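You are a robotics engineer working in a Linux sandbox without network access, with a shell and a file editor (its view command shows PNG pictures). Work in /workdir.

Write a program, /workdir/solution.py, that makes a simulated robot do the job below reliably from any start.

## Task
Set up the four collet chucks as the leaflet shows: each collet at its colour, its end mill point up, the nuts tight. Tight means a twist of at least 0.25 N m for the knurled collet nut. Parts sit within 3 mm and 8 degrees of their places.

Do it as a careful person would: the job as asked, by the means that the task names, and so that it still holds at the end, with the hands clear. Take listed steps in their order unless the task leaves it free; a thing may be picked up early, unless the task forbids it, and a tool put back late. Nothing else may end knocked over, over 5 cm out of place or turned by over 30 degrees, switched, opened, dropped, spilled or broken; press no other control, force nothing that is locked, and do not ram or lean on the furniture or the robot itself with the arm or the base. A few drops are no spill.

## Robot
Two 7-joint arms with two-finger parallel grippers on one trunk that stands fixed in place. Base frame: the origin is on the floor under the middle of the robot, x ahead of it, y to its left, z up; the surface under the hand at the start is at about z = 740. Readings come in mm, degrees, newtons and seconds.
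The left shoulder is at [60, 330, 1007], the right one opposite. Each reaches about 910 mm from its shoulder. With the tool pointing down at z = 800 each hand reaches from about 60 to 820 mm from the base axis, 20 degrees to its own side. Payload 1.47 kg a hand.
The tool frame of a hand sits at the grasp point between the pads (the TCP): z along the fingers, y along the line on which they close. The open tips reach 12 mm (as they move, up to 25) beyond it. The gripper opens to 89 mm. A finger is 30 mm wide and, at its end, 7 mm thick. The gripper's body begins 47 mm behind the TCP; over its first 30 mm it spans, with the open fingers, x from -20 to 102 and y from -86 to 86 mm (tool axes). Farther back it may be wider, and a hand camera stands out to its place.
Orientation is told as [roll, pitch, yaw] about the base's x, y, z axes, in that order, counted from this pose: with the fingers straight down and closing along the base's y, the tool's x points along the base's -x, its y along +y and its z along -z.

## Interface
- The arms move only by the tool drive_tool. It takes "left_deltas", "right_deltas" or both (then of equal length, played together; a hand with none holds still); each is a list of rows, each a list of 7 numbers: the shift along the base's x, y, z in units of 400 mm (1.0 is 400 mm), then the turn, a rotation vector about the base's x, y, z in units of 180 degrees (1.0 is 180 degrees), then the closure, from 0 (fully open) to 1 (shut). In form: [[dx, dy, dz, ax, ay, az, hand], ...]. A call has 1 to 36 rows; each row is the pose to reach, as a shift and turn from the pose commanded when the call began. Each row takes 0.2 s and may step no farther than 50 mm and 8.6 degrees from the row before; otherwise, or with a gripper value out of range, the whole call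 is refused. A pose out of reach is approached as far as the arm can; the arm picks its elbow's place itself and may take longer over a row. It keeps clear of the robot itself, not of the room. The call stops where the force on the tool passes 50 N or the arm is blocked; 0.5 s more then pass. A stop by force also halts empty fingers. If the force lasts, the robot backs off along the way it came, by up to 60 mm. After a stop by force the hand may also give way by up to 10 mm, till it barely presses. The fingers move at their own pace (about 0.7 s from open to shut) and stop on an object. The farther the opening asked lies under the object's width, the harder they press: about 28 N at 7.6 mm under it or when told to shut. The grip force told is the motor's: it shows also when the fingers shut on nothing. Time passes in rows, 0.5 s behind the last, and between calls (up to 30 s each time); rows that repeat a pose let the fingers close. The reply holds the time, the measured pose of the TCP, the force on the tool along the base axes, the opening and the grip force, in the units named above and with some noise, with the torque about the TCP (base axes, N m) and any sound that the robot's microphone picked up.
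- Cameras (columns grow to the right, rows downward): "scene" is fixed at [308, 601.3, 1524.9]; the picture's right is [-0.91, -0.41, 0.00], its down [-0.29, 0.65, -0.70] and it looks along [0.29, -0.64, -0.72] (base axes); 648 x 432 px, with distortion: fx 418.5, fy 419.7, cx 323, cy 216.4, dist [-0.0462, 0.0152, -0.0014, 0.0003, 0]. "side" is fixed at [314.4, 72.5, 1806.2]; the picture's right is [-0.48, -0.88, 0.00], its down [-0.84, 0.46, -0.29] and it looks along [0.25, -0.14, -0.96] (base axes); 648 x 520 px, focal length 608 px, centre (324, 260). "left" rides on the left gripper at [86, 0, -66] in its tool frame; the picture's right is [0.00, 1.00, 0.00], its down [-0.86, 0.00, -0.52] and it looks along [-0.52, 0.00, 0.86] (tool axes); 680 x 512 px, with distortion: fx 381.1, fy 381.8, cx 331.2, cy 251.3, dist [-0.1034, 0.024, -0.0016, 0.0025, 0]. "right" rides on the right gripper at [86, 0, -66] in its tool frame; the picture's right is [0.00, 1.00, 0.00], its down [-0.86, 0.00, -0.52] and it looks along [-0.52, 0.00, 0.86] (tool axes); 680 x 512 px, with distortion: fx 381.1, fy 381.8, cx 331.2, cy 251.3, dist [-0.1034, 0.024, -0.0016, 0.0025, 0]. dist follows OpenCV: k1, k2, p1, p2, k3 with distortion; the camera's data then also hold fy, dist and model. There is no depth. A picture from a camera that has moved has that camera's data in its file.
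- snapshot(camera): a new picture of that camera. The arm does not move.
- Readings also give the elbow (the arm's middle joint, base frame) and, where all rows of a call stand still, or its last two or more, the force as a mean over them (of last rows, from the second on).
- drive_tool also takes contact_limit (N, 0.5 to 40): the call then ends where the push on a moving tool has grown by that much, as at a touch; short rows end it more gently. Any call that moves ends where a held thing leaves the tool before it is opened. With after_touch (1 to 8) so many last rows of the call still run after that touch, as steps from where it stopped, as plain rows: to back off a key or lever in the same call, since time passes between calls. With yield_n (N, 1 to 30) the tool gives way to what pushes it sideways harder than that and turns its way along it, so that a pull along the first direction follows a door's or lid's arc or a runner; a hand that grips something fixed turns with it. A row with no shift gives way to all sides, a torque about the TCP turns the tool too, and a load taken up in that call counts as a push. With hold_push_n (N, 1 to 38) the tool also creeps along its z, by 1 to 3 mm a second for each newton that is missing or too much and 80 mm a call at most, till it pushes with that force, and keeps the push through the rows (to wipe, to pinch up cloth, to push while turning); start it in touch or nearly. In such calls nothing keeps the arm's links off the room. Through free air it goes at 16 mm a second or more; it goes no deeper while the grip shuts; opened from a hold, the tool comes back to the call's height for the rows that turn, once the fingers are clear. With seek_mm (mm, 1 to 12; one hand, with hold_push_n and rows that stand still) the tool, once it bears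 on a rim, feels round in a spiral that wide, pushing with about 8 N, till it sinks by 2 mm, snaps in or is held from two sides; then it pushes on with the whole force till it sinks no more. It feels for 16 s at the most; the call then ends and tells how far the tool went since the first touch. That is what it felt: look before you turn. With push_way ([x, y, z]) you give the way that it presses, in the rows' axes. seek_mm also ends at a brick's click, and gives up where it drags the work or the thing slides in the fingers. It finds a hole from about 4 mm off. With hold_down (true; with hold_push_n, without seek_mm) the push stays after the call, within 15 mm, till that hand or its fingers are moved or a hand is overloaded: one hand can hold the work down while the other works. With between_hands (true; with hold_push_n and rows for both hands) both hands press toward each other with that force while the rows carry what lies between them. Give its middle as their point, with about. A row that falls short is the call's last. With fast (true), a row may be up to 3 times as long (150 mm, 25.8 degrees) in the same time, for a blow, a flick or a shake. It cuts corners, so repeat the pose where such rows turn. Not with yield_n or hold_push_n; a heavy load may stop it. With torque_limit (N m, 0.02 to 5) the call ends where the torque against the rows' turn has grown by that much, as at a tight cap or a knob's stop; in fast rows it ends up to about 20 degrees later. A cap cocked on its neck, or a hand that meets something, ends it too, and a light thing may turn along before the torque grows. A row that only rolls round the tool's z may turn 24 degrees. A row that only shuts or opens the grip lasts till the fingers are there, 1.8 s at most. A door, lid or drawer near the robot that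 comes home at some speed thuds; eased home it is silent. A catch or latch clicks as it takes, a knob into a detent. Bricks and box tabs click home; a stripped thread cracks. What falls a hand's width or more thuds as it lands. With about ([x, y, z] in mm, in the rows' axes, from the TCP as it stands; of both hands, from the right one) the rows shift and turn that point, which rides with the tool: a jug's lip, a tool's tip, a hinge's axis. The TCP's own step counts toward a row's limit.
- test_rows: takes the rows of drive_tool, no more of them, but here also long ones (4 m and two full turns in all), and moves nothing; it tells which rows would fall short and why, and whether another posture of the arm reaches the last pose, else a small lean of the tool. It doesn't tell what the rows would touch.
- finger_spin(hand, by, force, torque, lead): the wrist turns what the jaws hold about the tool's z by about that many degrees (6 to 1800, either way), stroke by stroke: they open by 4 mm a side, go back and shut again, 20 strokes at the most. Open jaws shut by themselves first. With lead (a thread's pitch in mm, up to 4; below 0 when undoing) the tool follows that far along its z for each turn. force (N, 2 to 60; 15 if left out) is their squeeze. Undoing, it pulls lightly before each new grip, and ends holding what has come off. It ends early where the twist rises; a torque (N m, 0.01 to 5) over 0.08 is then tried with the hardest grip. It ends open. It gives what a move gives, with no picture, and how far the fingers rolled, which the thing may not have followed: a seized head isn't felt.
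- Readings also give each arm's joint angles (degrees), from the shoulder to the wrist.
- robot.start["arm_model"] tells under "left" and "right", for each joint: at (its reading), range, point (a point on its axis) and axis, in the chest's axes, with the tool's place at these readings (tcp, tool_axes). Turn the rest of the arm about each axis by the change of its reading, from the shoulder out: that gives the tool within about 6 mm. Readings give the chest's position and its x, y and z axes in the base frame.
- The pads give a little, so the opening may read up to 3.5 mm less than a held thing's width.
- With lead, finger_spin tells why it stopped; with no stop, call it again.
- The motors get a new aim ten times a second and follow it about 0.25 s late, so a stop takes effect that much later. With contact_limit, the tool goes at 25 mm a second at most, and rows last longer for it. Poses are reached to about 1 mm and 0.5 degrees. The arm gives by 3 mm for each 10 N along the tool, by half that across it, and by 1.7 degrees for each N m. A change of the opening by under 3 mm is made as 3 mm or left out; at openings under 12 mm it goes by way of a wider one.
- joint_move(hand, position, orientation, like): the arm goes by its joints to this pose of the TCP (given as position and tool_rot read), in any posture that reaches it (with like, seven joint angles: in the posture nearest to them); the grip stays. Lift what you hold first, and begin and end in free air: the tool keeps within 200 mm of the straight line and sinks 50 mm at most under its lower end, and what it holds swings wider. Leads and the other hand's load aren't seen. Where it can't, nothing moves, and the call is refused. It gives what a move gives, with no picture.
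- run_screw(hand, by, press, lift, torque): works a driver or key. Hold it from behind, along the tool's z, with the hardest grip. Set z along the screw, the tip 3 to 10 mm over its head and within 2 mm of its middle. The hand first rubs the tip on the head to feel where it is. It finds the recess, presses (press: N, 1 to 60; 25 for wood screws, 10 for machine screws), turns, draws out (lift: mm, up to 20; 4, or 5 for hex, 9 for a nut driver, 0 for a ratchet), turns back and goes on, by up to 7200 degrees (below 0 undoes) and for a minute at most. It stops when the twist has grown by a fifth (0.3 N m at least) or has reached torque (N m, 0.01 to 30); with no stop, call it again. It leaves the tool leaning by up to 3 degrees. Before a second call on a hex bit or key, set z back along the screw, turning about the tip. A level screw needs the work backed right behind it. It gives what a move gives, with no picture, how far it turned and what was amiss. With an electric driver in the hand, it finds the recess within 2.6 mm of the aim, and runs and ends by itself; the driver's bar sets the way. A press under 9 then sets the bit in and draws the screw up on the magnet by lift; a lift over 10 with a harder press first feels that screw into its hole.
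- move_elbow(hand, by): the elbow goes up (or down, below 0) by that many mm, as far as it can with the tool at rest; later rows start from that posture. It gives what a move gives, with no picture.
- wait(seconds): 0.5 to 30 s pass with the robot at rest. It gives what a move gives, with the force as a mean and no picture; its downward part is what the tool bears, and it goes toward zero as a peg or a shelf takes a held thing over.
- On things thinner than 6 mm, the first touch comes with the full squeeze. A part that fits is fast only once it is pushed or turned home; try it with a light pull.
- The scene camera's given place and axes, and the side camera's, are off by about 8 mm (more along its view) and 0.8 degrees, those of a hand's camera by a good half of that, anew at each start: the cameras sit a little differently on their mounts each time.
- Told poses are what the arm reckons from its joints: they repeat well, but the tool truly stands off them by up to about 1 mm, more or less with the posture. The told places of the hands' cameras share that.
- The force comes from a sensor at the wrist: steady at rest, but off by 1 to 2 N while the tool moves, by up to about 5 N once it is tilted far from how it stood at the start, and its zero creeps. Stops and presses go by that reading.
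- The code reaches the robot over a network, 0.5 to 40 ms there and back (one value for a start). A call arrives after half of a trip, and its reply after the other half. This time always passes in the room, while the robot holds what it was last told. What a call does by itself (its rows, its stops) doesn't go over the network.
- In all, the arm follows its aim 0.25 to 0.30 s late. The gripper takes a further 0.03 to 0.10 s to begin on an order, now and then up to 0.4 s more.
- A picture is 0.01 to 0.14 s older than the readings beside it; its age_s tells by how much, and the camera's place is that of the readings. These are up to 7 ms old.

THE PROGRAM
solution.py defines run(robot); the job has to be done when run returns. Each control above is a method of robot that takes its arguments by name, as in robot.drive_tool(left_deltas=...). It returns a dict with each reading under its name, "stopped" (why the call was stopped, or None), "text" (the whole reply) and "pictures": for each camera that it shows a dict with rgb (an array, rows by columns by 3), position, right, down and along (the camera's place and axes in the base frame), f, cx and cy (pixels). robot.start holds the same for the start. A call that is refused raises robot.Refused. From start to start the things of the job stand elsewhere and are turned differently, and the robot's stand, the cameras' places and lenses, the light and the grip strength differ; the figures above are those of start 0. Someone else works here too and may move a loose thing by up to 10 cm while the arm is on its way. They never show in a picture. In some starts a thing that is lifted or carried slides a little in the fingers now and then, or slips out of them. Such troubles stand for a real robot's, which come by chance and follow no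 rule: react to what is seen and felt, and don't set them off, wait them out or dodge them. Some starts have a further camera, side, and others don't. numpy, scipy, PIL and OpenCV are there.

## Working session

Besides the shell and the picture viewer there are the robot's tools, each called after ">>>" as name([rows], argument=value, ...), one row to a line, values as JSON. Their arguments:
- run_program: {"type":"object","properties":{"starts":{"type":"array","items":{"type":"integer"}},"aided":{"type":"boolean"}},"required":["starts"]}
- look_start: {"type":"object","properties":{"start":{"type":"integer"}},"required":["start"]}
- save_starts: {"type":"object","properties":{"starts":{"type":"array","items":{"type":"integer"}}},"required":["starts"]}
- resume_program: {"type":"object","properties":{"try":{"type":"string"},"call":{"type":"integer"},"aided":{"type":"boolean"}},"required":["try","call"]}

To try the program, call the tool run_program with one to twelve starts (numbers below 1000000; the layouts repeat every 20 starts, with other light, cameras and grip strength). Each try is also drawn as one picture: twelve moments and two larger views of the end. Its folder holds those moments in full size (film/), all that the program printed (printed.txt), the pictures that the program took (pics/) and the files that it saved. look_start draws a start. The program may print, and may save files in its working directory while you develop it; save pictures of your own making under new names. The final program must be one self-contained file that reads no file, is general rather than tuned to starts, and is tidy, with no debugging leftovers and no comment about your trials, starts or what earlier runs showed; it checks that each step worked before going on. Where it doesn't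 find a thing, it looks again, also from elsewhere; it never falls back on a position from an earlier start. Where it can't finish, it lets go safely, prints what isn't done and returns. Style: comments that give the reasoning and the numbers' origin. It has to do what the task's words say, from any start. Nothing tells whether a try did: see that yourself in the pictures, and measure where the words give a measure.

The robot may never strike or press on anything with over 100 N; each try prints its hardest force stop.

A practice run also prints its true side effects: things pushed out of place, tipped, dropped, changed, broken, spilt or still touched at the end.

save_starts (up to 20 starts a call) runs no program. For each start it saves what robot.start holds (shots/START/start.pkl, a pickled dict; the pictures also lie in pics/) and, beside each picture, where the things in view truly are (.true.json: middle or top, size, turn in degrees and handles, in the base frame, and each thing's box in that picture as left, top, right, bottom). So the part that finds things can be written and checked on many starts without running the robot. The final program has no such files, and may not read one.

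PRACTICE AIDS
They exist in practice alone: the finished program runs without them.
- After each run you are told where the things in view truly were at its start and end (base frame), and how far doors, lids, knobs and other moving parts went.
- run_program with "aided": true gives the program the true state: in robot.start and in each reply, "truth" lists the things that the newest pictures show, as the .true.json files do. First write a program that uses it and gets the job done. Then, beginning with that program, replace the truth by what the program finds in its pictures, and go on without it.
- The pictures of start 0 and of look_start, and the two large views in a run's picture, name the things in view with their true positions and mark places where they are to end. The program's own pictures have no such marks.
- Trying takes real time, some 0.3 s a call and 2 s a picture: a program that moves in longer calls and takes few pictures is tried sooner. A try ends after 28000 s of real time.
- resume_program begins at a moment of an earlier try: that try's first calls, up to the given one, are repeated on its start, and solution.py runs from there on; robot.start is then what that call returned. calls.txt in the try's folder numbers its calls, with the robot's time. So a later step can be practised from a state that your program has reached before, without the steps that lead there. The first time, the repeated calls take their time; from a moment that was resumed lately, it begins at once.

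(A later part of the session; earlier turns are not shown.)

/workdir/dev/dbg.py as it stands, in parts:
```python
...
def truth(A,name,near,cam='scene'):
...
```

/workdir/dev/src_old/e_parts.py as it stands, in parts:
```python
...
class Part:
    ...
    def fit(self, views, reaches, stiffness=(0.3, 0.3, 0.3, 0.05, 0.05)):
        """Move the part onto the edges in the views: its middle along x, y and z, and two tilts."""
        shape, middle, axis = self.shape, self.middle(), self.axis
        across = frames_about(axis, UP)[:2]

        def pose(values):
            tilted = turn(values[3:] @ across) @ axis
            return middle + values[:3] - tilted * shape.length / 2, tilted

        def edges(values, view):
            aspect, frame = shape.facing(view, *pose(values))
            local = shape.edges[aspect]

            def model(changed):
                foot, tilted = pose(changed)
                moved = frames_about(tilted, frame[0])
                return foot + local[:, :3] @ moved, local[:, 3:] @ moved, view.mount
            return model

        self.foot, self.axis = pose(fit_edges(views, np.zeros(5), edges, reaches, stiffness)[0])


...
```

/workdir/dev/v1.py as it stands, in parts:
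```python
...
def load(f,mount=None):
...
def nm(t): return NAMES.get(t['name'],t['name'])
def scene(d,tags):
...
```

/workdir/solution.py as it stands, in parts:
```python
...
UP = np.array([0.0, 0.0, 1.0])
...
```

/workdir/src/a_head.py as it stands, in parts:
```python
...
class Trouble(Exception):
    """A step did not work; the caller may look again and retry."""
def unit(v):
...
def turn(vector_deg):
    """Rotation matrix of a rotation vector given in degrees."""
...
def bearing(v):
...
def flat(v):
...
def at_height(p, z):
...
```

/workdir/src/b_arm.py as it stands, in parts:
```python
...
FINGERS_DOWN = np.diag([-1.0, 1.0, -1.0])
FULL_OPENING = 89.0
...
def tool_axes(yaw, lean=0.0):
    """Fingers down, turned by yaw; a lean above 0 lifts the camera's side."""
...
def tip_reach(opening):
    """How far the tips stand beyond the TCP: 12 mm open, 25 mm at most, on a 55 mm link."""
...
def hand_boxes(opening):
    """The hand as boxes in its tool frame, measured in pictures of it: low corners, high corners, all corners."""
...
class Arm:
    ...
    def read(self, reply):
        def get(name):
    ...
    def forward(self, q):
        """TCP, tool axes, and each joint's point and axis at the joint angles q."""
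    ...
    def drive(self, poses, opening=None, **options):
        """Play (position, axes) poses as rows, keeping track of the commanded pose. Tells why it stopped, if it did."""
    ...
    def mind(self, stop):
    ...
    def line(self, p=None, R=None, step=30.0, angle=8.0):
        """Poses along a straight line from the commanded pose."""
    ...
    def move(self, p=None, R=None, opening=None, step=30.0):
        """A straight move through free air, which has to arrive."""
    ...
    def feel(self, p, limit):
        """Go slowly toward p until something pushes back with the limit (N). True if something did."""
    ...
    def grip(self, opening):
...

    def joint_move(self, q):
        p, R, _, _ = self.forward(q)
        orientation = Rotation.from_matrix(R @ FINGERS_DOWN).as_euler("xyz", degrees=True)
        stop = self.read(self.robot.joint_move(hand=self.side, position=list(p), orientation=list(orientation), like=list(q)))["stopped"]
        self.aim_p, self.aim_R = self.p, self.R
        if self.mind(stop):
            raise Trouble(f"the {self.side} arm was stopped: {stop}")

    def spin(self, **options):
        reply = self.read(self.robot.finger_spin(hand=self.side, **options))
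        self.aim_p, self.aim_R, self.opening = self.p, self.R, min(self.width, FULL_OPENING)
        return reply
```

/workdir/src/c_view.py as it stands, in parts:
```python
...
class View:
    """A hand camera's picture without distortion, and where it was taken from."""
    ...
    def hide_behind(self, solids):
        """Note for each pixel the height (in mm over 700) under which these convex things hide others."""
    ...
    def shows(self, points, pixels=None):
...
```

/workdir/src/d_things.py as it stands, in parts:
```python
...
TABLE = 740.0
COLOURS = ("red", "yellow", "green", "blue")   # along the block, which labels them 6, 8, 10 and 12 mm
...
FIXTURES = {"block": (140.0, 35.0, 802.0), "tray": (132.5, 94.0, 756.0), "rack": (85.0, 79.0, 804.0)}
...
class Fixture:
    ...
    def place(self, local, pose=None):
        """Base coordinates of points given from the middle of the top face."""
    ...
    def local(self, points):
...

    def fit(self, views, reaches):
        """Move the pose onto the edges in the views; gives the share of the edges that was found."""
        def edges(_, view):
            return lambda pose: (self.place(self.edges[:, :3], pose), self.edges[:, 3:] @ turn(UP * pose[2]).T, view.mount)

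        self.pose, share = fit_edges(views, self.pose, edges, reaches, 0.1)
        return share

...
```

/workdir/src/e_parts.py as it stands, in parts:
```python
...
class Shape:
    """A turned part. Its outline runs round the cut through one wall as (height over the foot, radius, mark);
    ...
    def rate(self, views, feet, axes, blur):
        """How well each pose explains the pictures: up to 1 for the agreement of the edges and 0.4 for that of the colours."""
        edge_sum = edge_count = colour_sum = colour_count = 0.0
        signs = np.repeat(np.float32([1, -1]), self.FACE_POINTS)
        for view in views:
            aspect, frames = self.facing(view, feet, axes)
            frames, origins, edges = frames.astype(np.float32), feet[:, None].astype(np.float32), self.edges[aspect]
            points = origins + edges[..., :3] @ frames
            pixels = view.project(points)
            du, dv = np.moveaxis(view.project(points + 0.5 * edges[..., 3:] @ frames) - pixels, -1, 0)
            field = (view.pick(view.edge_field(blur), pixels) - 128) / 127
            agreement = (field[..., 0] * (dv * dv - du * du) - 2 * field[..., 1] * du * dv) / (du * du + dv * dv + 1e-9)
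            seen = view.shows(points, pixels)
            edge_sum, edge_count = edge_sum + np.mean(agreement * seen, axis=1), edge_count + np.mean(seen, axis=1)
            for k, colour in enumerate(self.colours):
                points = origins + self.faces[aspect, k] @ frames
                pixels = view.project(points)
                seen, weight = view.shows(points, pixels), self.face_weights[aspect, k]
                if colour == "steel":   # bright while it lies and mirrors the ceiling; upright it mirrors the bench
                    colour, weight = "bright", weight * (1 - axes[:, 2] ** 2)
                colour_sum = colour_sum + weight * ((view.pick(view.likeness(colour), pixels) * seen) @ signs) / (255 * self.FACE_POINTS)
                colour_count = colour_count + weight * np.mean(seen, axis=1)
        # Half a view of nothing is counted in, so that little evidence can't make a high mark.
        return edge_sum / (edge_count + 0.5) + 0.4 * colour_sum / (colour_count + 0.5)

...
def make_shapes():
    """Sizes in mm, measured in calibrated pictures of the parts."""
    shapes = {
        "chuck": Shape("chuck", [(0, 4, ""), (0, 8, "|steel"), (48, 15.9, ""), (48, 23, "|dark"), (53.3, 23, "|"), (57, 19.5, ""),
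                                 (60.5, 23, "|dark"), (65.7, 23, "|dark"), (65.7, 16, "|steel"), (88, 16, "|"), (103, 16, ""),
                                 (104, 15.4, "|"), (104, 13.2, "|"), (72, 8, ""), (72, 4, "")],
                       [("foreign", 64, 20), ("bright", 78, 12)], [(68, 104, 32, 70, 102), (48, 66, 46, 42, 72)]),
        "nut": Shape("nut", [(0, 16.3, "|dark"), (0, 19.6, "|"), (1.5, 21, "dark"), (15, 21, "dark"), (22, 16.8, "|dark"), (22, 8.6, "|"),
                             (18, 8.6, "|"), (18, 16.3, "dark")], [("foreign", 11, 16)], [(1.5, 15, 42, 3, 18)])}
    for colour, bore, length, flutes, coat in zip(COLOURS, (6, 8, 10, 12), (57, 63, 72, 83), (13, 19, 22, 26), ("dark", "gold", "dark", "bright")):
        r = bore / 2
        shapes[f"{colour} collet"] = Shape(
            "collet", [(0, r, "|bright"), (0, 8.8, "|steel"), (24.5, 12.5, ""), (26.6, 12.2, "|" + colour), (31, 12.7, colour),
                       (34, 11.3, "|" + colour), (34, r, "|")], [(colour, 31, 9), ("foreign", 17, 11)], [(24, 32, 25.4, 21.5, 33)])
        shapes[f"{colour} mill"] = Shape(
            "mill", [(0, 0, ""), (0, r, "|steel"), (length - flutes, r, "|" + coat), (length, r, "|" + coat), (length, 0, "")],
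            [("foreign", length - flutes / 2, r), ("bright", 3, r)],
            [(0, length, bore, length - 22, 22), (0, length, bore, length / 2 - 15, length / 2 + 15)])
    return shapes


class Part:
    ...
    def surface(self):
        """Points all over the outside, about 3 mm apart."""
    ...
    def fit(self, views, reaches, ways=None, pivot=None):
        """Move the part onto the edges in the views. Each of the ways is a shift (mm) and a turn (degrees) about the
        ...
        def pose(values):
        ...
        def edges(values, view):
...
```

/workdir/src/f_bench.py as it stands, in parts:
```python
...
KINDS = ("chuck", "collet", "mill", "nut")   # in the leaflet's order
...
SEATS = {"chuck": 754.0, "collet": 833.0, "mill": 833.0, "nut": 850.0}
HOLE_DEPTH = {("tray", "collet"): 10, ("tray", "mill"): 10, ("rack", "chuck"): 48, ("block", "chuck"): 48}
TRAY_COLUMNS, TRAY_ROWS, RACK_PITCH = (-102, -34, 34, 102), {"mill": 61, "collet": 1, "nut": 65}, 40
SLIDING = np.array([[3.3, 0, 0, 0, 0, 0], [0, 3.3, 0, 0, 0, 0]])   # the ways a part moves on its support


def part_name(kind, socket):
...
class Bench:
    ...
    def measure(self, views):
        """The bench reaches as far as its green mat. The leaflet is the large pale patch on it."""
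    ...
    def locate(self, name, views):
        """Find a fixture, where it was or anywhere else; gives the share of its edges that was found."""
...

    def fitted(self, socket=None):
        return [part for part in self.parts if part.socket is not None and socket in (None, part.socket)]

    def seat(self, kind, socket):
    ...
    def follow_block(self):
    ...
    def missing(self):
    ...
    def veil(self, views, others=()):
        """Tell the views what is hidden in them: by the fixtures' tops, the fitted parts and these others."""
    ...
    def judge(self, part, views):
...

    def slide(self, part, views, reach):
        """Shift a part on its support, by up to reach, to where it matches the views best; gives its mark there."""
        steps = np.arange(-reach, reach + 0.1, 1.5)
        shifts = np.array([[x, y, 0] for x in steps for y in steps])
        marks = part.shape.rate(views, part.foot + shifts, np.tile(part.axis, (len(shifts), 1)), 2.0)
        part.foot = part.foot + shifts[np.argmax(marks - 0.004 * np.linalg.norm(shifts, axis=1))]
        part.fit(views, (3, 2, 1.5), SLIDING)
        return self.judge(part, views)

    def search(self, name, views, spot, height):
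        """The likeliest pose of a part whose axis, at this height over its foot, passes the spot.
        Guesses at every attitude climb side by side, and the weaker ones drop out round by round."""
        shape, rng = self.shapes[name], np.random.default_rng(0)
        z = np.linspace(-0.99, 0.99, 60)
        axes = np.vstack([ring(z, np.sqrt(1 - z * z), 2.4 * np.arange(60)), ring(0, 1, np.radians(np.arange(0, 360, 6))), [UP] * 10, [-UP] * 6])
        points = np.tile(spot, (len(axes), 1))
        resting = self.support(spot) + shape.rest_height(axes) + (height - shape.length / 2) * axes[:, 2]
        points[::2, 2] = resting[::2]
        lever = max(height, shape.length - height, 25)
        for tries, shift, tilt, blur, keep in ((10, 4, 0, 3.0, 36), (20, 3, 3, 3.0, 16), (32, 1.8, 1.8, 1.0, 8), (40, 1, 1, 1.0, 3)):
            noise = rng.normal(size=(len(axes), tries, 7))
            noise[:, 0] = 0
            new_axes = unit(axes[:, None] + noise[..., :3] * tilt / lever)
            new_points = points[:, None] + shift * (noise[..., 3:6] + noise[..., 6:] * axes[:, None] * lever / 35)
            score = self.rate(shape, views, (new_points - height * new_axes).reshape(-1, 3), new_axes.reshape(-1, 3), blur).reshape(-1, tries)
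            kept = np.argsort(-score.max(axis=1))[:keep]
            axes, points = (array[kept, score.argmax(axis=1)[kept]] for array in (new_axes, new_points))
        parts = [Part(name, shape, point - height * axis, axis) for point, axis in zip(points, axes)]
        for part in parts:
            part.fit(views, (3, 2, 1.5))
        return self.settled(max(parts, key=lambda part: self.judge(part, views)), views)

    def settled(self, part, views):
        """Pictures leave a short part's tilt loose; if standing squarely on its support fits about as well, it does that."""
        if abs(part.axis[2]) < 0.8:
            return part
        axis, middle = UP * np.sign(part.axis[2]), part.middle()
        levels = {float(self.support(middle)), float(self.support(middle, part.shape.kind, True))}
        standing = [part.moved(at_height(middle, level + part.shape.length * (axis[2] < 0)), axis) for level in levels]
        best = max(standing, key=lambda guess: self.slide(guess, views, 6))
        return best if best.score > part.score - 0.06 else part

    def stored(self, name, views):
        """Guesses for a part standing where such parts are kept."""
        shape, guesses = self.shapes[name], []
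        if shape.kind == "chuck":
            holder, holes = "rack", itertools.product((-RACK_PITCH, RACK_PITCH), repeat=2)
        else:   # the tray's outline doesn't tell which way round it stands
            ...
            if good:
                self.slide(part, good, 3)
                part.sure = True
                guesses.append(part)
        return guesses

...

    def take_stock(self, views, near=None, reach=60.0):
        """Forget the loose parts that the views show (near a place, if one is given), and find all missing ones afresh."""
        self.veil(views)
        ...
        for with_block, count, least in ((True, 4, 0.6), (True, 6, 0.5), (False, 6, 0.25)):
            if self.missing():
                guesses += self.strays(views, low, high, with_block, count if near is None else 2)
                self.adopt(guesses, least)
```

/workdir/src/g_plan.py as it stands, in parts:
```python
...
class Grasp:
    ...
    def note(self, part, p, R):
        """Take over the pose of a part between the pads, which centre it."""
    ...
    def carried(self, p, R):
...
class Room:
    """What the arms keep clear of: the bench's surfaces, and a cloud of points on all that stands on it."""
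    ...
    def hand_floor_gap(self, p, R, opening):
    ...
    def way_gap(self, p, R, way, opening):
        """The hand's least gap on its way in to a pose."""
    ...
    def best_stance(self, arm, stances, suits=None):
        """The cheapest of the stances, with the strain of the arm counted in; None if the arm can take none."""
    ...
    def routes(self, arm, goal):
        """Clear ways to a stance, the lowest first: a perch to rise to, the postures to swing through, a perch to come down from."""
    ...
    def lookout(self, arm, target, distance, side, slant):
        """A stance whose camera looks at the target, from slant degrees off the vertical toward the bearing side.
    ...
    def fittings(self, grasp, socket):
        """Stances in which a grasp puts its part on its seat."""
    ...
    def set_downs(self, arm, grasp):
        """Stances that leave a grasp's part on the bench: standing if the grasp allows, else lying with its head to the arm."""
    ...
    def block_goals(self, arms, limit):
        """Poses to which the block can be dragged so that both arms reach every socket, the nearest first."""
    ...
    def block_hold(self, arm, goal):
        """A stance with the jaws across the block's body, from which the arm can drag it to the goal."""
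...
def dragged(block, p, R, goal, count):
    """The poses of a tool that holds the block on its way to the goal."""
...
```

View /workdir/dev/v.png

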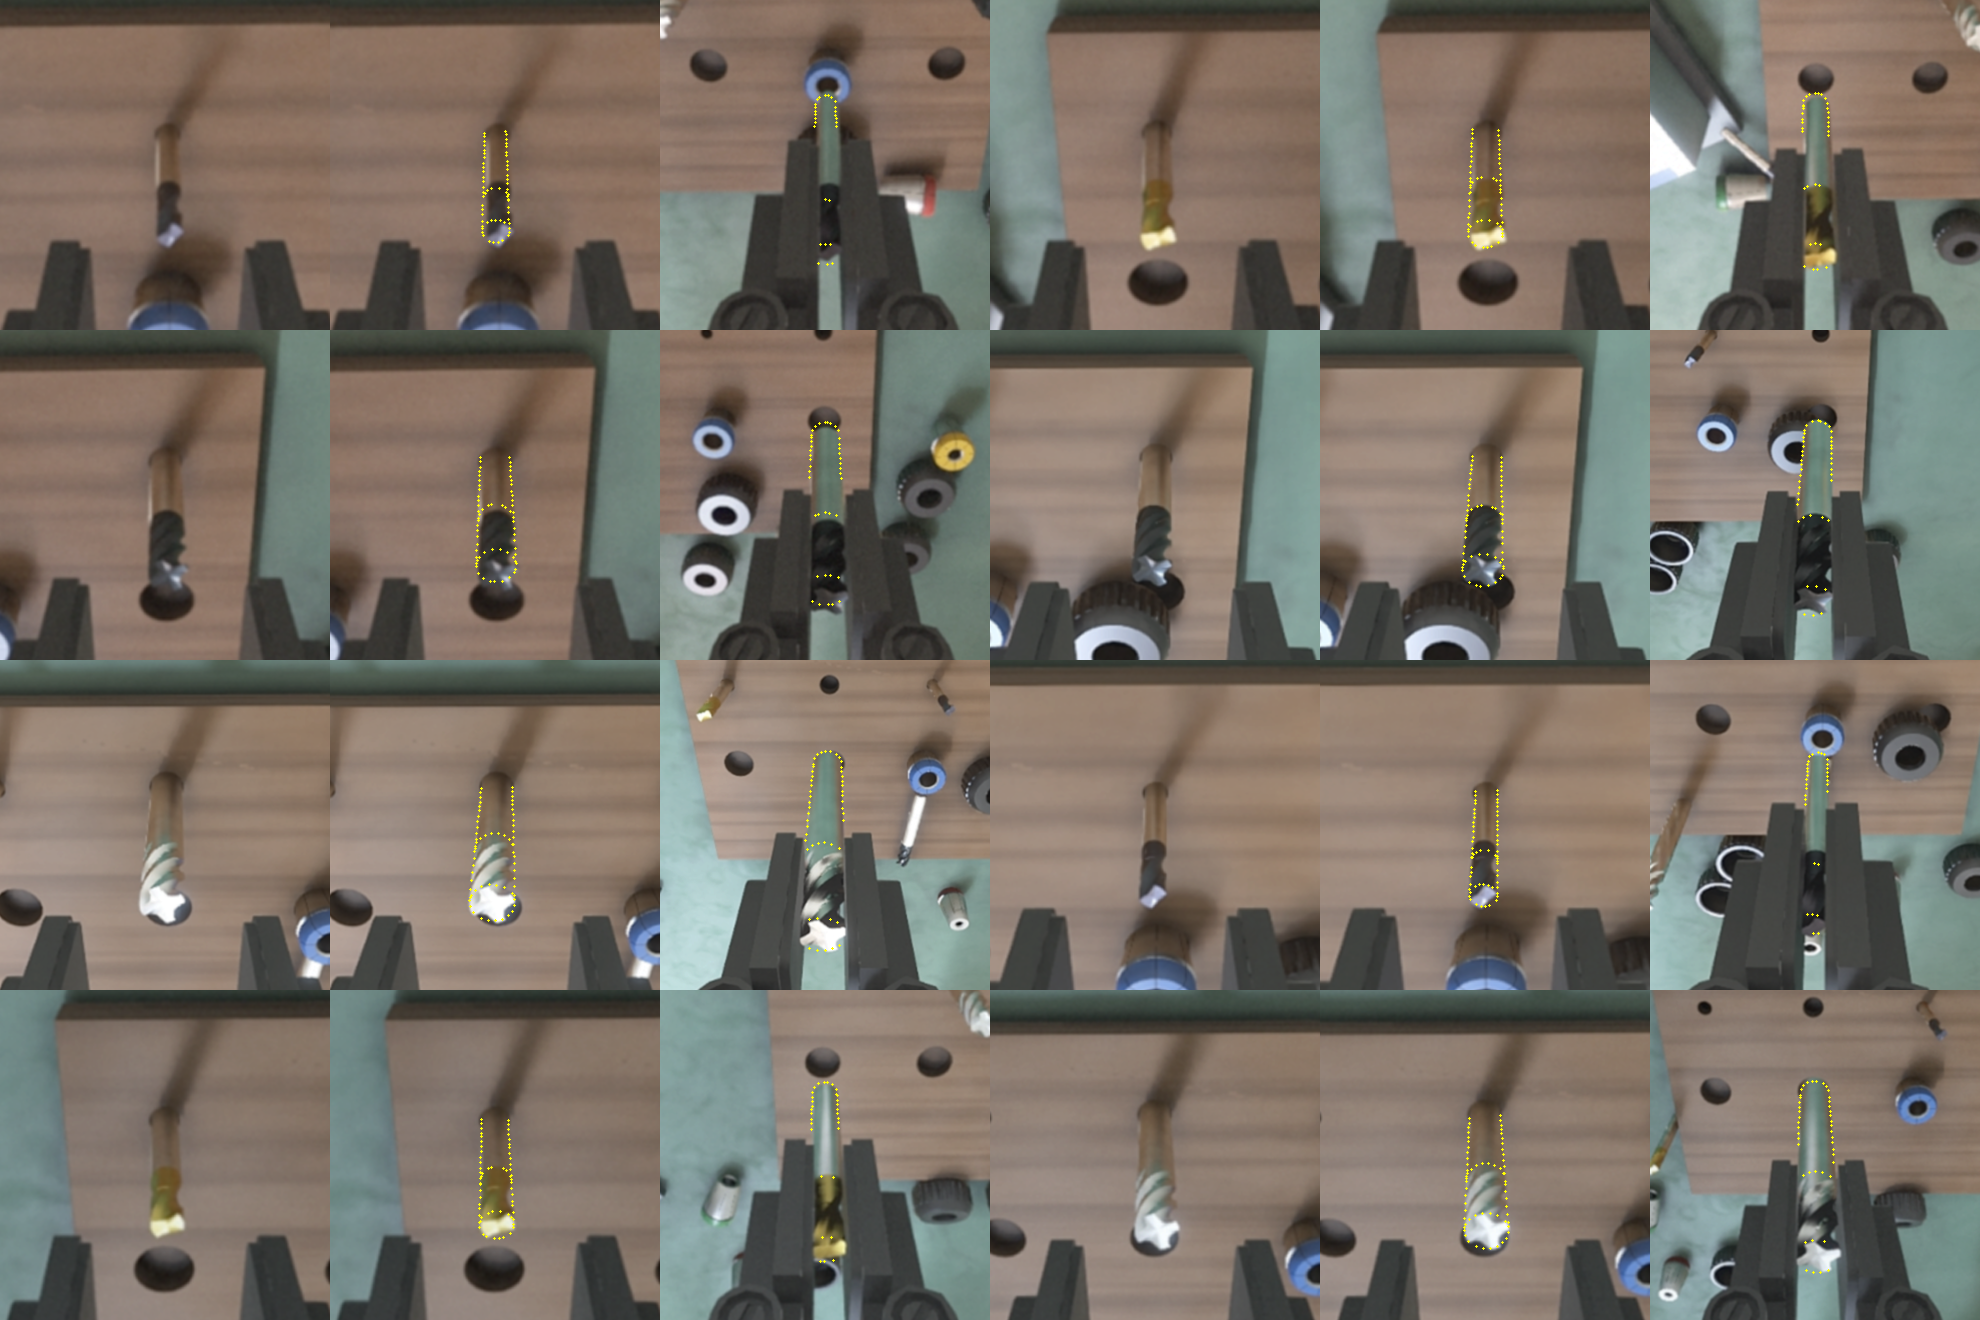

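```bash
cd /workdir && cat > dev/ex25.py <<'E'
exec(open('dev/v1.py').read())
import collections
M=pickle.load(open('dev/cal.pk','rb')); S=collections.defaultdict(list); sh={}
for c,b,L,F,coat in zip(COLOURS,(6,8,10,12),(57,63,72,83),(13,19,22,26),("dark","gold","dark","bright")):
    r=b/2
    for f in range(F-3,F+5): sh[c,f]=Shape('mill',[(0,0,''),(0,r,'|steel'),(L-f,r,'|'+coat),(L,r,coat),(L,0,'')],[],[])
for d in M:
    if '013' not in d: continue
    V,fx=scene(d,'o'); th=pickle.load(open(f'{d}/truth.pk','rb')); V=[v for v in V if 'right' in v.name]
    for t in th:
        if 'mill' not in t['name']: continue
        c=nm(t).split()[0]; l=fx[1].local(np.array(t['centre'])); g=np.array([min(TRAY_COLUMNS,key=lambda x:abs(x-l[0])),61*np.sign(l[1]),-10]); foot=fx[1].place(g); S['off'].append((l-g)[:2]*[1,np.sign(l[1])])
        for k in sh:
            if k[0]==c: S[k].append(sh[k].rate(V,foot[None],UP[None],1.0)[0])
print(np.mean(S['off'],0),np.std(S['off'],0))
for c in COLOURS: print(c,[(k[1],round(float(np.mean(S[k])),3)) for k in sh if k[0]==c])
E
python dev/ex25.py
```

```text
[-0.44  0.99] [0.45 0.48]
red [(10, 0.299), (11, 0.306), (12, 0.319), (13, 0.331), (14, 0.343), (15, 0.349), (16, 0.366), (17, 0.377)]
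yellow [(16, 0.509), (17, 0.51), (18, 0.523), (19, 0.526), (20, 0.553), (21, 0.555), (22, 0.546), (23, 0.545)]
green [(19, 0.66), (20, 0.666), (21, 0.676), (22, 0.672), (23, 0.669), (24, 0.668), (25, 0.645), (26, 0.639)]
blue [(23, 0.55), (24, 0.531), (25, 0.53), (26, 0.523), (27, 0.511), (28, 0.512), (29, 0.503), (30, 0.508)]
```

```bash
cd /workdir && sed -i 's/,61\*np.sign/,62*np.sign/; s/range(F-3,F+5)/range(F-4,F+8)/' dev/ex25.py && python dev/ex25.py
```

```text
[-0.44 -0.01] [0.45 0.48]
red [(9, 0.36), (10, 0.363), (11, 0.374), (12, 0.389), (13, 0.401), (14, 0.412), (15, 0.42), (16, 0.429), (17, 0.437), (18, 0.433), (19, 0.437), (20, 0.425)]
yellow [(15, 0.529), (16, 0.522), (17, 0.532), (18, 0.535), (19, 0.545), (20, 0.563), (21, 0.566), (22, 0.558), (23, 0.543), (24, 0.524), (25, 0.518), (26, 0.505)]
green [(18, 0.676), (19, 0.676), (20, 0.688), (21, 0.694), (22, 0.688), (23, 0.68), (24, 0.679), (25, 0.661), (26, 0.651), (27, 0.638), (28, 0.628), (29, 0.627)]
blue [(22, 0.545), (23, 0.547), (24, 0.54), (25, 0.533), (26, 0.526), (27, 0.514), (28, 0.516), (29, 0.508), (30, 0.51), (31, 0.487), (32, 0.495), (33, 0.476)]
```

```bash
cd /workdir && python - <<'E'
s=open('src/e_parts.py').read()
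s=s.replace("(13, 19, 22, 26)","(16, 20, 22, 24)").replace('(length, r, "|" + coat), (length, 0, "")','(length, r, coat), (length, 0, "")')
open('src/e_parts.py','w').write(s)
s=open('src/f_bench.py').read()
s=s.replace('{"mill": 61, "collet": 1, "nut": 65}','{"mill": 62, "collet": 2, "nut": 64}')
s=s.replace('''SLIDING = np.array([[3.3, 0, 0, 0, 0, 0], [0, 3.3, 0, 0, 0, 0]])   # the ways a part moves on its support
''','')
a=s.index('    def slide('); b=s.index('    def search(')
s=s[:a]+'''    def slide(self, part, views, reach, directions=(AHEAD, LEFT)):
        """Shift a part along these directions, by up to reach, to where it matches the views best; gives its mark there."""
        directions = np.array(directions)
        shifts = np.array(list(itertools.product(np.arange(-reach, reach + 0.1, 1.5), repeat=len(directions)))) @ directions
        marks = part.shape.rate(views, part.foot + shifts, np.tile(part.axis, (len(shifts), 1)), 2.0)
        part.foot = part.foot + shifts[np.argmax(marks - 0.004 * np.linalg.norm(shifts, axis=1))]
        part.fit(views, (3, 2, 1.5), np.c_[3.3 * directions, 0 * directions])
        return float(part.shape.rate(views, part.foot[None], part.axis[None], 1.0)[0])

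'''+s[b:]
s=s.replace('''        best = max(standing, key=lambda guess: self.slide(guess, views, 6))
''','''        for guess in standing:
            self.slide(guess, views, 6)
        best = max(standing, key=lambda guess: self.judge(guess, views))
''')
s=s.replace('''                self.slide(part, good, 3)
                part.sure = True
''','''                part.score, part.sure = self.slide(part, good, 3), True
''')
s=s.replace('''    def fitted(self''','''    def holder(self, part):
        """The fixture that a part stands in or lies on, if any."""
        for fixture in self.fixtures.values():
            x, y, z = fixture.local(part.middle())
            if abs(x) < fixture.length and abs(y) < fixture.width and z > -10:
                return fixture
        return None

    def track(self, fixture, views):
        """Correct a fixture's pose, and that of all it carries, from close by. Gives the share of its edges that
        was found where it should be, or None if too little of it is in view."""
        points = fixture.place(fixture.edges[:, :3])
        if sum(view.shows(points).sum() for view in views) < 35:
            return None
        before, riders = fixture.pose, [(part, fixture.local(part.foot)) for part in self.parts if self.holder(part) is fixture]
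        share = fixture.fit(views, (8, 5, 3, 2), 1.0)
        if share < 0.4 or np.abs(fixture.place(fixture.edges[:, :3]) - points).max() > 7:
            fixture.pose = before
            return 0.0
        for part, local in riders:
            part.foot = fixture.place(local)
        return share

    def fitted(self''')
open('src/f_bench.py','w').write(s)
s=open('src/d_things.py').read()
s=s.replace("def fit(self, views, reaches):","def fit(self, views, reaches, stiffness=0.1):").replace("edges, reaches, 0.1)","edges, reaches, stiffness)")
open('src/d_things.py','w').write(s)
E
cat > src/h_job.py <<'E'

# ---------------------------------------------------------------- the job

TIGHT = 0.5            # N m, twice what the task asks
THREAD_PITCH = 1.5
NUT_ON_THREAD = 854.0  # the foot of a nut that is set on and not yet turned
# The push (N) at which a part counts as touching; the sensor errs by up to 2 N on the move.
TOUCH = {"chuck": 6.0, "collet": 4.0, "mill": 3.0, "nut": 4.0}


class Job:
    def __init__(self, robot):
        self.robot, self.bench = robot, Bench()
        self.arms = [Arm(robot, "left"), Arm(robot, "right")]
        self.parked, self.tight = set(), set()

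    # ------------------------------------------------------------ getting about

    def go(self, arm, stance, opening=None):
        """Bring the hand to where it comes in for a stance, with the other arm out of the way."""
        for other in self.arms:
            if other is not arm and other not in self.parked:
                self.park(other)
        self.travel(arm, stance, opening)

    def travel(self, arm, stance, opening=None):
        self.parked.discard(arm)
        for _ in range(3):
            start, postures, end = next(Room(self.bench).routes(arm, stance), (None, None, None))
            if not start:
                break
            if np.linalg.norm(start.above - arm.p) > 5:
                arm.move(start.above)
            try:
                for q in postures:
                    arm.swing(q)
            except self.robot.Refused:
                stance = stance._replace(q=next(itertools.islice(arm.postures(stance.above, stance.R), 1, None), stance.q))
                continue
            if np.linalg.norm(end.above - stance.above) > 5 or opening not in (None, arm.opening):
                arm.move(stance.above, stance.R, opening)
            return
        raise Trouble(f"the {arm.side} arm finds no clear way")

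    def park(self, arm):
        """High up in front of its own shoulder."""
        p = arm.shoulder * [0, 1, 0] + [330, 0, 1070]
        poses = [Stance(0, p + inward * arm.sense * LEFT, tool_axes(180), p + inward * arm.sense * LEFT) for inward in (0, 50)]
        self.travel(arm, Room(self.bench).best_stance(arm, poses))
        self.parked.add(arm)

    def shoot(self, arm):
        picture = self.robot.snapshot(camera=arm.side)["pictures"][arm.side]
        return View(picture, arm.mount, hand_boxes(round(arm.width))[2] @ arm.R.T + arm.p)

    def look(self, arm, sights):
        """Views of (target, distance, side, slant) sights; a side counts from the direction away from the shoulder."""
        views = []
        for target, distance, side, slant in sights:
            stance = Room(self.bench).lookout(arm, target, distance, bearing(target - arm.shoulder) + side, slant)
            if stance:
                self.go(arm, stance, None if arm.grasp else FULL_OPENING)
                views.append(self.shoot(arm))
        return views

    def nearest_arm(self, point):
        return min(self.arms, key=lambda arm: np.linalg.norm(arm.shoulder - point))

    # ------------------------------------------------------------ finding things

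    def sweep(self, slant=0):
        """Views of the whole bench from 320 mm, each arm taking its own half."""
        places = ((450, 50), (640, 60), (650, 240), (650, 420), (600, 540), (450, 420), (450, 230))
        return [view for arm in sorted(self.arms, key=lambda arm: arm in self.parked)
                for view in self.look(arm, [(np.array([x, -arm.sense * y, TABLE]), 320, 0, slant) for x, y in places])]

    def calibrate(self, arm):
        """Find how the arm's camera sits on its mount, from the block's edges as seen from five sides."""
        offset = self.bench.fixtures["block"].place([0, 0, 0]) - arm.shoulder
        target = at_height(arm.shoulder + offset * min(1, 620 / np.linalg.norm(flat(offset))), FIXTURES["block"][2])
        views = self.look(arm, [(target, distance, side, slant) for distance, side, slant in
                                ((230, -120, 26), (230, -60, 0), (260, 0, 30), (230, 60, 0), (230, 120, 26))])
        self.bench.locate("block", views)
        self.bench.veil(views)
        if self.bench.fixtures["block"].calibrate(views) < 0.5:
            arm.mount[:] = 0
            raise Trouble(f"the block's edges aren't clear to the {arm.side} camera")
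        self.bench.follow_block()
        self.calibrated.add(arm)

    def survey(self, slant=0):
        """Look over the whole bench, and find the fixtures and the loose parts."""
        bench, views = self.bench, self.sweep(slant)
        if not bench.mat.any():
            bench.measure(views)
        for name in FIXTURES:
            bench.locate(name, views)
        if "block" not in bench.fixtures:
            raise Trouble("the setting block isn't in view")
        if len(self.calibrated) < len(self.arms):
            bench.take_stock(views, rough=True)
            for arm in sorted(self.arms, key=lambda arm: arm in self.parked):
                self.calibrate(arm)
            for name in FIXTURES:
                bench.locate(name, views)
        if "tray" in bench.fixtures and sum(part.shape.kind == "mill" for part in bench.fitted()) < 4:
            # From straight above, a standing end mill is a mere dot.
            middle = bench.fixtures["tray"].place([0, 0, 15])
            views += self.look(self.nearest_arm(middle), [(middle, 230, side, 30) for side in (-70, 70, 180)])
        bench.take_stock(views)

    def inspect(self, part):
        """Find out from three sides how a stray part lies, and whether it is there at all."""
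        bench, spot = self.bench, part.middle()
        views = self.look(self.nearest_arm(spot), [(spot, 190, side, 28) for side in (-110, 0, 110)])
        bench.parts.remove(part)
        known = list(bench.parts)
        bench.take_stock(views, near=spot)
        found = [new for new in bench.parts if new not in known and new.score > 0.42]
        for new in found:
            new.sure = True
        bench.parts = known + found
        if not any(new.name == part.name for new in found):
            bench.ghosts.append(part)

    # ------------------------------------------------------------ the block

    def block_reach(self):
        block = self.bench.fixtures["block"]
        return max(np.linalg.norm(flat(block.socket(end) - arm.shoulder)) for end in (0, 3) for arm in self.arms)

    def bring_block(self):
        """The chucks are on the left and the rest on the right, so the block has to stand where both arms reach it."""
        for _ in range(4):
            if self.block_reach() < COMFORT + 20:
                return
            room = Room(self.bench)
            holds = ((goal, [(stance.cost, arm, stance) for arm in self.arms for stance in [room.block_hold(arm, goal)] if stance])
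                     for limit in (COMFORT, COMFORT + 18) for goal in room.block_goals(self.arms, limit)[:6])
            goal, choices = next(((goal, choices) for goal, choices in holds if choices), (None, None))
            if not choices:
                return
            self.drag(*min(choices, key=lambda choice: choice[0])[1:], goal)

    def drag(self, arm, stance, goal):
        block = self.bench.fixtures["block"]
        self.go(arm, stance, FULL_OPENING)
        self.check(block, [self.shoot(arm)])
        arm.move(stance.p + 45 * UP)
        self.close_on(arm, stance.p, 2 * block.width)
        start = arm.p
        held = block.local(start)
        length = np.linalg.norm(block.place(held, goal) - start) + 2 * abs(goal[2] - block.pose[2])
        arm.drive(dragged(block, arm.aim_p, arm.aim_R, goal, 2 + int(length / 6)))
        # The arm gives under the drag, so it is asked for the rest once more, and then relaxed before it lets go.
        arm.drive(arm.line(arm.aim_p + flat(block.place(held, goal) - arm.p), step=6))
        arm.drive(arm.line(arm.p, arm.R))
        block.pose = goal
        self.bench.follow_block()
        arm.move(opening=FULL_OPENING)
        arm.move(arm.aim_p + 90 * UP)
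        for each in sorted(self.arms, key=lambda each: each is not arm):
            self.calibrate(each)

    def check(self, fixture, views, others=()):
        """Make sure that a fixture still stands where it did. False if the views can't tell."""
        self.bench.veil(views, others)
        share = self.bench.track(fixture, views)
        if share == 0:
            raise Trouble(f"the {fixture.name} isn't where it was")
        return share is not None

    # ------------------------------------------------------------ taking a part

    def plan(self, part, socket):
        """The best arm, stance and grasp to take a part: such that it can be fitted to the socket,
        or, with no socket given, such that it can be set down on the bench in a better way."""
        room, best, endings = Room(self.bench, part), None, {}

        def ending(arm, grasp):
            key = (arm, *np.round(grasp.foot / 3), round(10 * grasp.axis[0]), round(10 * grasp.axis[2]), grasp.opening)
            if key not in endings:
                endings[key] = room.best_stance(arm, room.set_downs(arm, grasp) if socket is None else room.fittings(grasp, socket))
            return endings[key]

        for lean in sorted(range(-165, 181, 15) if socket is None else range(-90, 91, 15), key=abs):
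            # Fingers along the axis hold best, and the camera sees more from the head's side.
            penalty = (0.02 if socket is None else 0.12) * abs(lean) + 2 * (lean < 0)
            if best and penalty > best[0]:
                continue
            options = room.grasps(part, lean)
            grasps = {id(stance.p): grasp for stance, grasp in options}
            for arm in self.arms:
                stance = room.best_stance(arm, [stance for stance, _ in options], lambda stance, _: ending(arm, grasps[id(stance.p)]))
                if stance:
                    grasp = grasps[id(stance.p)]
                    cost = penalty + stance.cost + ending(arm, grasp).cost
                    if not best or cost < best[0]:
                        best = (cost, arm, stance, grasp)
        return best and best[1:]

    def close_on(self, arm, p, width, grounded=False):
        """Come down to p and shut the jaws on something of this width; grounded, with the tips just off the bench."""
        came_from = arm.aim_p
        touched = arm.feel(p - 4 * UP * grounded, 3.5)
        if np.linalg.norm(arm.p - p) < 4:
            if touched:
                arm.move(arm.p + 0.6 * UP)
            arm.grip(0)
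            # The pads give a little, but the end mills differ by only 2 mm.
            if -(0.9 if width < 15 else 3.5) < arm.width - width < (0.9 if width < 15 else 1.5):
                return
        found = f"found {arm.width:.1f} mm in place of {width:.1f}" if arm.opening == 0 else "met something on its way in"
        if arm.opening == 0:
            arm.grip(min(max(width, arm.width) + 12, FULL_OPENING))
        arm.move(came_from)
        raise Trouble(f"the {arm.side} hand {found}")

    def take(self, arm, stance, grasp):
        bench, part = self.bench, grasp.part
        self.go(arm, stance, grasp.opening)
        # A last look: someone may have moved the part, and the arm's small errors show from here.
        views, planned, holder = [self.shoot(arm)], part.foot, bench.holder(part)
        if holder:
            self.check(holder, views)
        bench.veil(views)
        # One view doesn't show where an end mill is along its length.
        directions = [unit(flat(stance.R[:, 1]))] if part.shape.kind == "mill" else [AHEAD, LEFT]
        if bench.slide(part, views, 4.5, directions) < 0.24:
            raise Trouble(f"the {part.name} isn't where it was")
        shift = part.foot - planned
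        arm.move(stance.above + shift, stance.R)
        grounded = Room(bench).hand_floor_gap(stance.p, stance.R, grasp.width) < 2
        self.close_on(arm, stance.p + shift, grasp.width, grounded)
        grasp.note(part, arm.p, arm.R)
        bench.parts.remove(part)
        arm.grasp = grasp
        out = bench.way_out(part)
        if out.any():
            arm.move(arm.aim_p + out + 2 * UP, step=8)
        arm.move(arm.aim_p + (30 + (HOLE_DEPTH.get((holder.name, part.shape.kind), 0) if holder else 0)) * UP, step=12)
        if abs(arm.width - grasp.width) > 4:
            arm.grasp = None
            raise Trouble(f"the {part.name} didn't stay in the {arm.side} hand")

    def check_hold(self, arm, view):
        """A part may have slid or swung between the pads."""
        view.hide_behind([])
        part = arm.grasp.carried(arm.p, arm.R)
        across, closing, along = arm.R.T
        pads = arm.p + along * (tip_reach(arm.grasp.width) - 10)
        part.fit([view], (5, 3, 2), np.array([[*across / 4, 0, 0, 0], [*UP, 0, 0, 0], [0, 0, 0, *closing]]), pads)
        arm.grasp.note(part, arm.p, arm.R)

    def let_go(self, arm):
        """Open the jaws round a part that rests on something, and draw the hand up. Gives the part."""
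        part = arm.grasp.carried(arm.p, arm.R)
        opening, arm.grasp = arm.grasp.opening, None
        arm.grip(opening)
        arm.move(arm.aim_p + 50 * UP)
        return part

    def set_down(self, arm):
        """Leave what the hand holds on a free spot of the bench."""
        room = Room(self.bench)
        stance = room.best_stance(arm, room.set_downs(arm, arm.grasp))
        if not stance:
            raise Trouble(f"there is no place to set the {arm.grasp.part.name} down")
        self.go(arm, stance)
        arm.feel(stance.p - 12 * UP, TOUCH[arm.grasp.part.shape.kind])
        self.bench.parts.append(self.let_go(arm))

    # ------------------------------------------------------------ fitting a part

    def proud(self, arm):
        """How far the held part stands over its seat."""
        return arm.grasp.carried(arm.p, arm.R).foot[2] - SEATS[arm.grasp.part.shape.kind]

    def lower(self, arm, socket, stance):
        """Line the held part up over its socket and lower it till it touches. True if it went in."""
        bench, block, kind = self.bench, self.bench.fixtures["block"], arm.grasp.part.shape.kind
        view = self.shoot(arm)
        self.check_hold(arm, view)
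        if not self.check(block, [view], [arm.grasp.carried(arm.p, arm.R)]):
            self.check(block, self.look(arm, [(block.socket(socket), 260, 0, 20)]), [arm.grasp.carried(arm.p, arm.R)])
            self.go(arm, stance)
        p, R = arm.grasp.pose(bench.seat(kind, socket), UP, stance.R[:, 1])
        above = p + stance.above - stance.p
        arm.move(above, R)
        arm.feel(p - 3 * UP, TOUCH[kind])
        if self.proud(arm) > self.guided(kind):   # on a rim: feel round for the hole
            arm.drive([(arm.aim_p, arm.aim_R)] * 3, hold_push_n=5, seek_mm=4, push_way=[0, 0, -1])
        if self.proud(arm) < self.guided(kind):
            return True
        arm.move(at_height(arm.aim_p, above[2]))
        return False

    @staticmethod
    def guided(kind):
        return SLACK[kind] + 1

    def find_keys(self, arm):
        """A chuck that rests on the keys is turned under a light push till its slots drop over them."""
        sense = -np.sign(arm.q[6] or 1) * np.sign(arm.forward(arm.q)[3][6, 2])   # the way the wrist has most room
        for _ in range(2):
            arm.drive(arm.line(R=turn(UP * sense * 93) @ arm.aim_R, angle=2.6), hold_push_n=5, torque_limit=0.25)
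            if self.proud(arm) < 4:
                break
        # Ease off the key's flank, so that it can sink all the way.
        arm.drive(arm.line(R=turn(UP * sense * -2) @ arm.aim_R, angle=0.7) + [(arm.aim_p, turn(UP * sense * -2) @ arm.aim_R)] * 3, hold_push_n=6)

    def height_seen(self, arm, part, socket):
        """How far over its seat the part is seen to stand in the socket, from where the hand is; None if it isn't there."""
        bench, views = self.bench, [self.shoot(arm)]
        if arm.R[2, 2] > -0.7:
            views = self.look(arm, [(bench.seat("collet", socket), 170, 0, 35)])
        part.foot, part.axis = bench.seat(part.shape.kind, socket) + 4.5 * UP, UP
        self.check(bench.fixtures["block"], views, [part])
        bench.veil(views)
        part.foot = bench.seat(part.shape.kind, socket) + 4.5 * UP
        if bench.slide(part, views, 7.5, [UP]) < 0.18:
            return None
        return part.foot[2] - SEATS[part.shape.kind]

    def put_in(self, arm, socket):
        bench, room, kind = self.bench, Room(self.bench), arm.grasp.part.shape.kind
        stance = room.best_stance(arm, room.fittings(arm.grasp, socket))
        if not stance:
            raise Trouble(f"the {arm.side} arm can't bring the {kind} to its socket")
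        self.go(arm, stance)
        if not any(self.lower(arm, socket, stance) for _ in range(3)):
            raise Trouble(f"the {kind} doesn't go into the {COLOURS[socket]} socket")
        if kind == "chuck" and arm.grasp.lean() < 8 and self.proud(arm) > 2:
            self.find_keys(arm)
        part = self.let_go(arm)
        bench.parts.append(part)
        height = self.height_seen(arm, part, socket)
        if height is None:
            raise Trouble(f"the {kind} isn't seen in the {COLOURS[socket]} socket")
        part.sure = True
        if height < 3 + (NUT_ON_THREAD - SEATS["nut"]) * (kind == "nut"):
            part.socket, part.foot = socket, bench.seat(kind, socket)

    def tighten(self, socket):
        """Run a nut down its thread until the wrist feels the twist."""
        bench, block = self.bench, self.bench.fixtures["block"]
        nut = next(part for part in bench.fitted(socket) if part.name == "nut")
        hold, room, stances = nut.shape.holds[0], Room(bench, nut), []
        opening = hold.width + 16
        for angle in range(0, 360, 15):
            p, R = at_height(block.socket(socket), NUT_ON_THREAD + hold.lowest + tip_reach(hold.width)), tool_axes(block.pose[2] + angle)
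            # The strokes roll the hand to and fro, past the neighbours.
            gap = min(room.way_gap(p, turn(UP * roll) @ R, UP, opening) for roll in range(-60, 61, 20))
            stances.append(Stance(max(10 - gap, 0), p, R, p + 50 * UP))
        choices = [(stance.cost + 3 * (arm in self.parked), arm, stance) for arm in self.arms
                   for stance in [room.best_stance(arm, stances, lambda _, q: abs(q[6]) < 110)] if stance]
        if not choices:
            raise Trouble(f"no arm reaches the {COLOURS[socket]} nut")
        _, arm, stance = min(choices, key=lambda choice: choice[0])
        self.go(arm, stance, opening)
        self.check(block, [self.shoot(arm)])
        p = at_height(block.socket(socket), stance.p[2])
        arm.move(p + 45 * UP, stance.R)
        self.close_on(arm, p, hold.width)
        stop = None
        for _ in range(4):   # the thread takes some 1250 degrees, and one call gives about 1000
            stop = arm.spin(by=1800, force=25, torque=TIGHT, lead=THREAD_PITCH)["stopped"]
            if stop:
                break
        sunk = p[2] - arm.p[2]
        arm.move(arm.aim_p + 50 * UP)
        if not (stop and "torque asked" in stop):
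            raise Trouble(f"the {COLOURS[socket]} nut didn't come tight: {stop}")
        self.tight.add(socket)
        return sunk

    # ------------------------------------------------------------ the steps

    def has(self, kind, socket):
        return any(part.shape.kind == kind for part in self.bench.fitted(socket))

    def advance(self, kind, socket):
        """Take one step toward having a part of this kind fitted in the socket."""
        bench, name = self.bench, part_name(kind, socket)
        if self.has(kind, socket):
            self.tighten(socket)
            return
        # One that already stands in this socket comes first, then those that are easy to take.
        loose = sorted((part for part in bench.parts if part.name == name and part.socket is None),
                       key=lambda part: (np.linalg.norm(flat(part.foot - bench.seat(kind, socket))) > 15, not part.sure, -part.axis[2]))
        if not loose:
            raise Trouble(f"no {name} is in view")
        for part in loose:
            if not part.sure:
                self.inspect(part)
                return
            plan = self.plan(part, socket)
            if plan:
                self.take(*plan)
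                self.put_in(plan[0], socket)
                return
        for part in loose:
            plan = self.plan(part, None)
            if plan:
                self.take(*plan)
                self.set_down(plan[0])
                return
        raise Trouble(f"no hand gets at the {name}")

    def regroup(self, slant):
        """Start afresh from what can be seen, with empty hands."""
        for arm in self.arms:
            if arm.grasp:
                self.set_down(arm)
        self.survey(slant)
        self.bring_block()

    def run(self):
        self.calibrated = set()
        steps = [(kind, socket) for kind in KINDS for socket in range(4)]
        troubles, stale = Counter(), True
        while steps and troubles[steps[0]] < 12:
            kind, socket = steps[0]
            try:
                if stale:
                    self.regroup(slant=0 if troubles[steps[0]] < 4 else 25)
                    stale = False
                self.advance(kind, socket)
                troubles[steps[0]] += 0.5
            except (Trouble, self.robot.Refused) as trouble:
                print(f"{part_name(kind, socket)} for the {COLOURS[socket]} socket: {trouble}; looking again")
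                troubles[steps[0]] += 2
                stale = True
            if self.has(kind, socket) and (kind != "nut" or socket in self.tight):
                steps.pop(0)
        for arm in self.arms:
            self.park(arm)
        print("Not done: " + ", ".join(f"{kind} at {COLOURS[socket]}" for kind, socket in steps) if steps else "All four chucks are set up.")


def run(robot):
    Job(robot).run()
E
python - <<'E'
s=open('/workdir/src/b_arm.py').read()
a=s.index('    def joint_move'); b=s.index('    def spin')
s=s[:a]+'''    def swing(self, q):
        """Go straight in joint angles, in stretches short enough for the tool to stay near a straight line."""
        count = math.ceil(max(np.abs(q - self.q)[:6].max(), 1) / 50)
        for like in np.linspace(self.q, q, count + 1)[1:]:
            p, R, _, _ = self.forward(like)
            orientation = Rotation.from_matrix(R @ FINGERS_DOWN).as_euler("xyz", degrees=True)
            stop = self.read(self.robot.joint_move(hand=self.side, position=list(p), orientation=list(orientation), like=list(like)))["stopped"]
            self.aim_p, self.aim_R = self.p, self.R
            if self.mind(stop):
                raise Trouble(f"the {self.side} arm was stopped: {stop}")

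'''+s[b:]
open('/workdir/src/b_arm.py','w').write(s)
s=open('/workdir/src/f_bench.py').read()
s=s.replace('''    def track(self''','''    def way_out(self, part):
        """The level shift along its axis that brings a lying part out from under the rack's top."""
        rack, points = self.fixtures.get("rack"), part.surface()
        if not rack or self.holder(part) or abs(part.axis[2]) > 0.7:
            return np.zeros(3)
        shifts = (distance * sign * unit(flat(part.axis)) for distance in range(0, 200, 5) for sign in (1, -1))
        return next((shift for shift in shifts if not np.all(np.abs(rack.local(points + shift)[:, :2]) < [rack.length + 5, rack.width + 5], axis=1).any()),
                    np.zeros(3))

    def track(self''')
s=s.replace("def take_stock(self, views, near=None, reach=60.0):","def take_stock(self, views, near=None, reach=60.0, rough=False):")
s=s.replace("            if self.missing():\n                guesses +=","            if self.missing() and not rough:\n                guesses +=")
open('/workdir/src/f_bench.py','w').write(s)
E
```

```text
(no output)
```

```bash
cd /workdir && python - <<'E'
s=open('/workdir/src/f_bench.py').read()
s=s.replace(", reach=60.0, rough=False):",", reach=60.0):").replace(" and not rough:",":")
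open('/workdir/src/f_bench.py','w').write(s)
s=open('/workdir/src/h_job.py').read()
s=s.replace("            bench.take_stock(views, rough=True)\n","").replace("        self.calibrated = set()\n","").replace("self.parked, self.tight = set(), set()","self.parked, self.calibrated, self.tight = set(), set(), set()")
open('/workdir/src/h_job.py','w').write(s)
E
df -h /workdir /tmp | cat; ls runs/013_start21/pics | head -5; ls runs/013_start21/pics | wc -l; du -sh runs/013_start21 runs; head -5 runs/013_start21/calls.txt; free -m; cat runs/013_start21/pics/$(ls runs/013_start21/pics | grep json | sed -n 9p) | head -c 700
```

```text
Filesystem      Size  Used Avail Use% Mounted on
/dev/vda        252G  2.9G   79G   4% /
/dev/vda        252G  2.9G   79G   4% /
0
88M	runs/013_start21
1.2G	runs
1 0.8 s drive_tool
2 4.3 s joint_move
3 7.9 s joint_move
4 9.6 s joint_move
5 9.6 s snapshot
               total        used        free      shared  buff/cache   available
Mem:            3984         352        3331          13         521        3632
Swap:              0           0           0ls: cannot access 'runs/013_start21/pics': No such file or directory
ls: cannot access 'runs/013_start21/pics': No such file or directory
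ls: cannot access 'runs/013_start21/pics': No such file or directory
cat: runs/013_start21/pics/: No such file or directory
```

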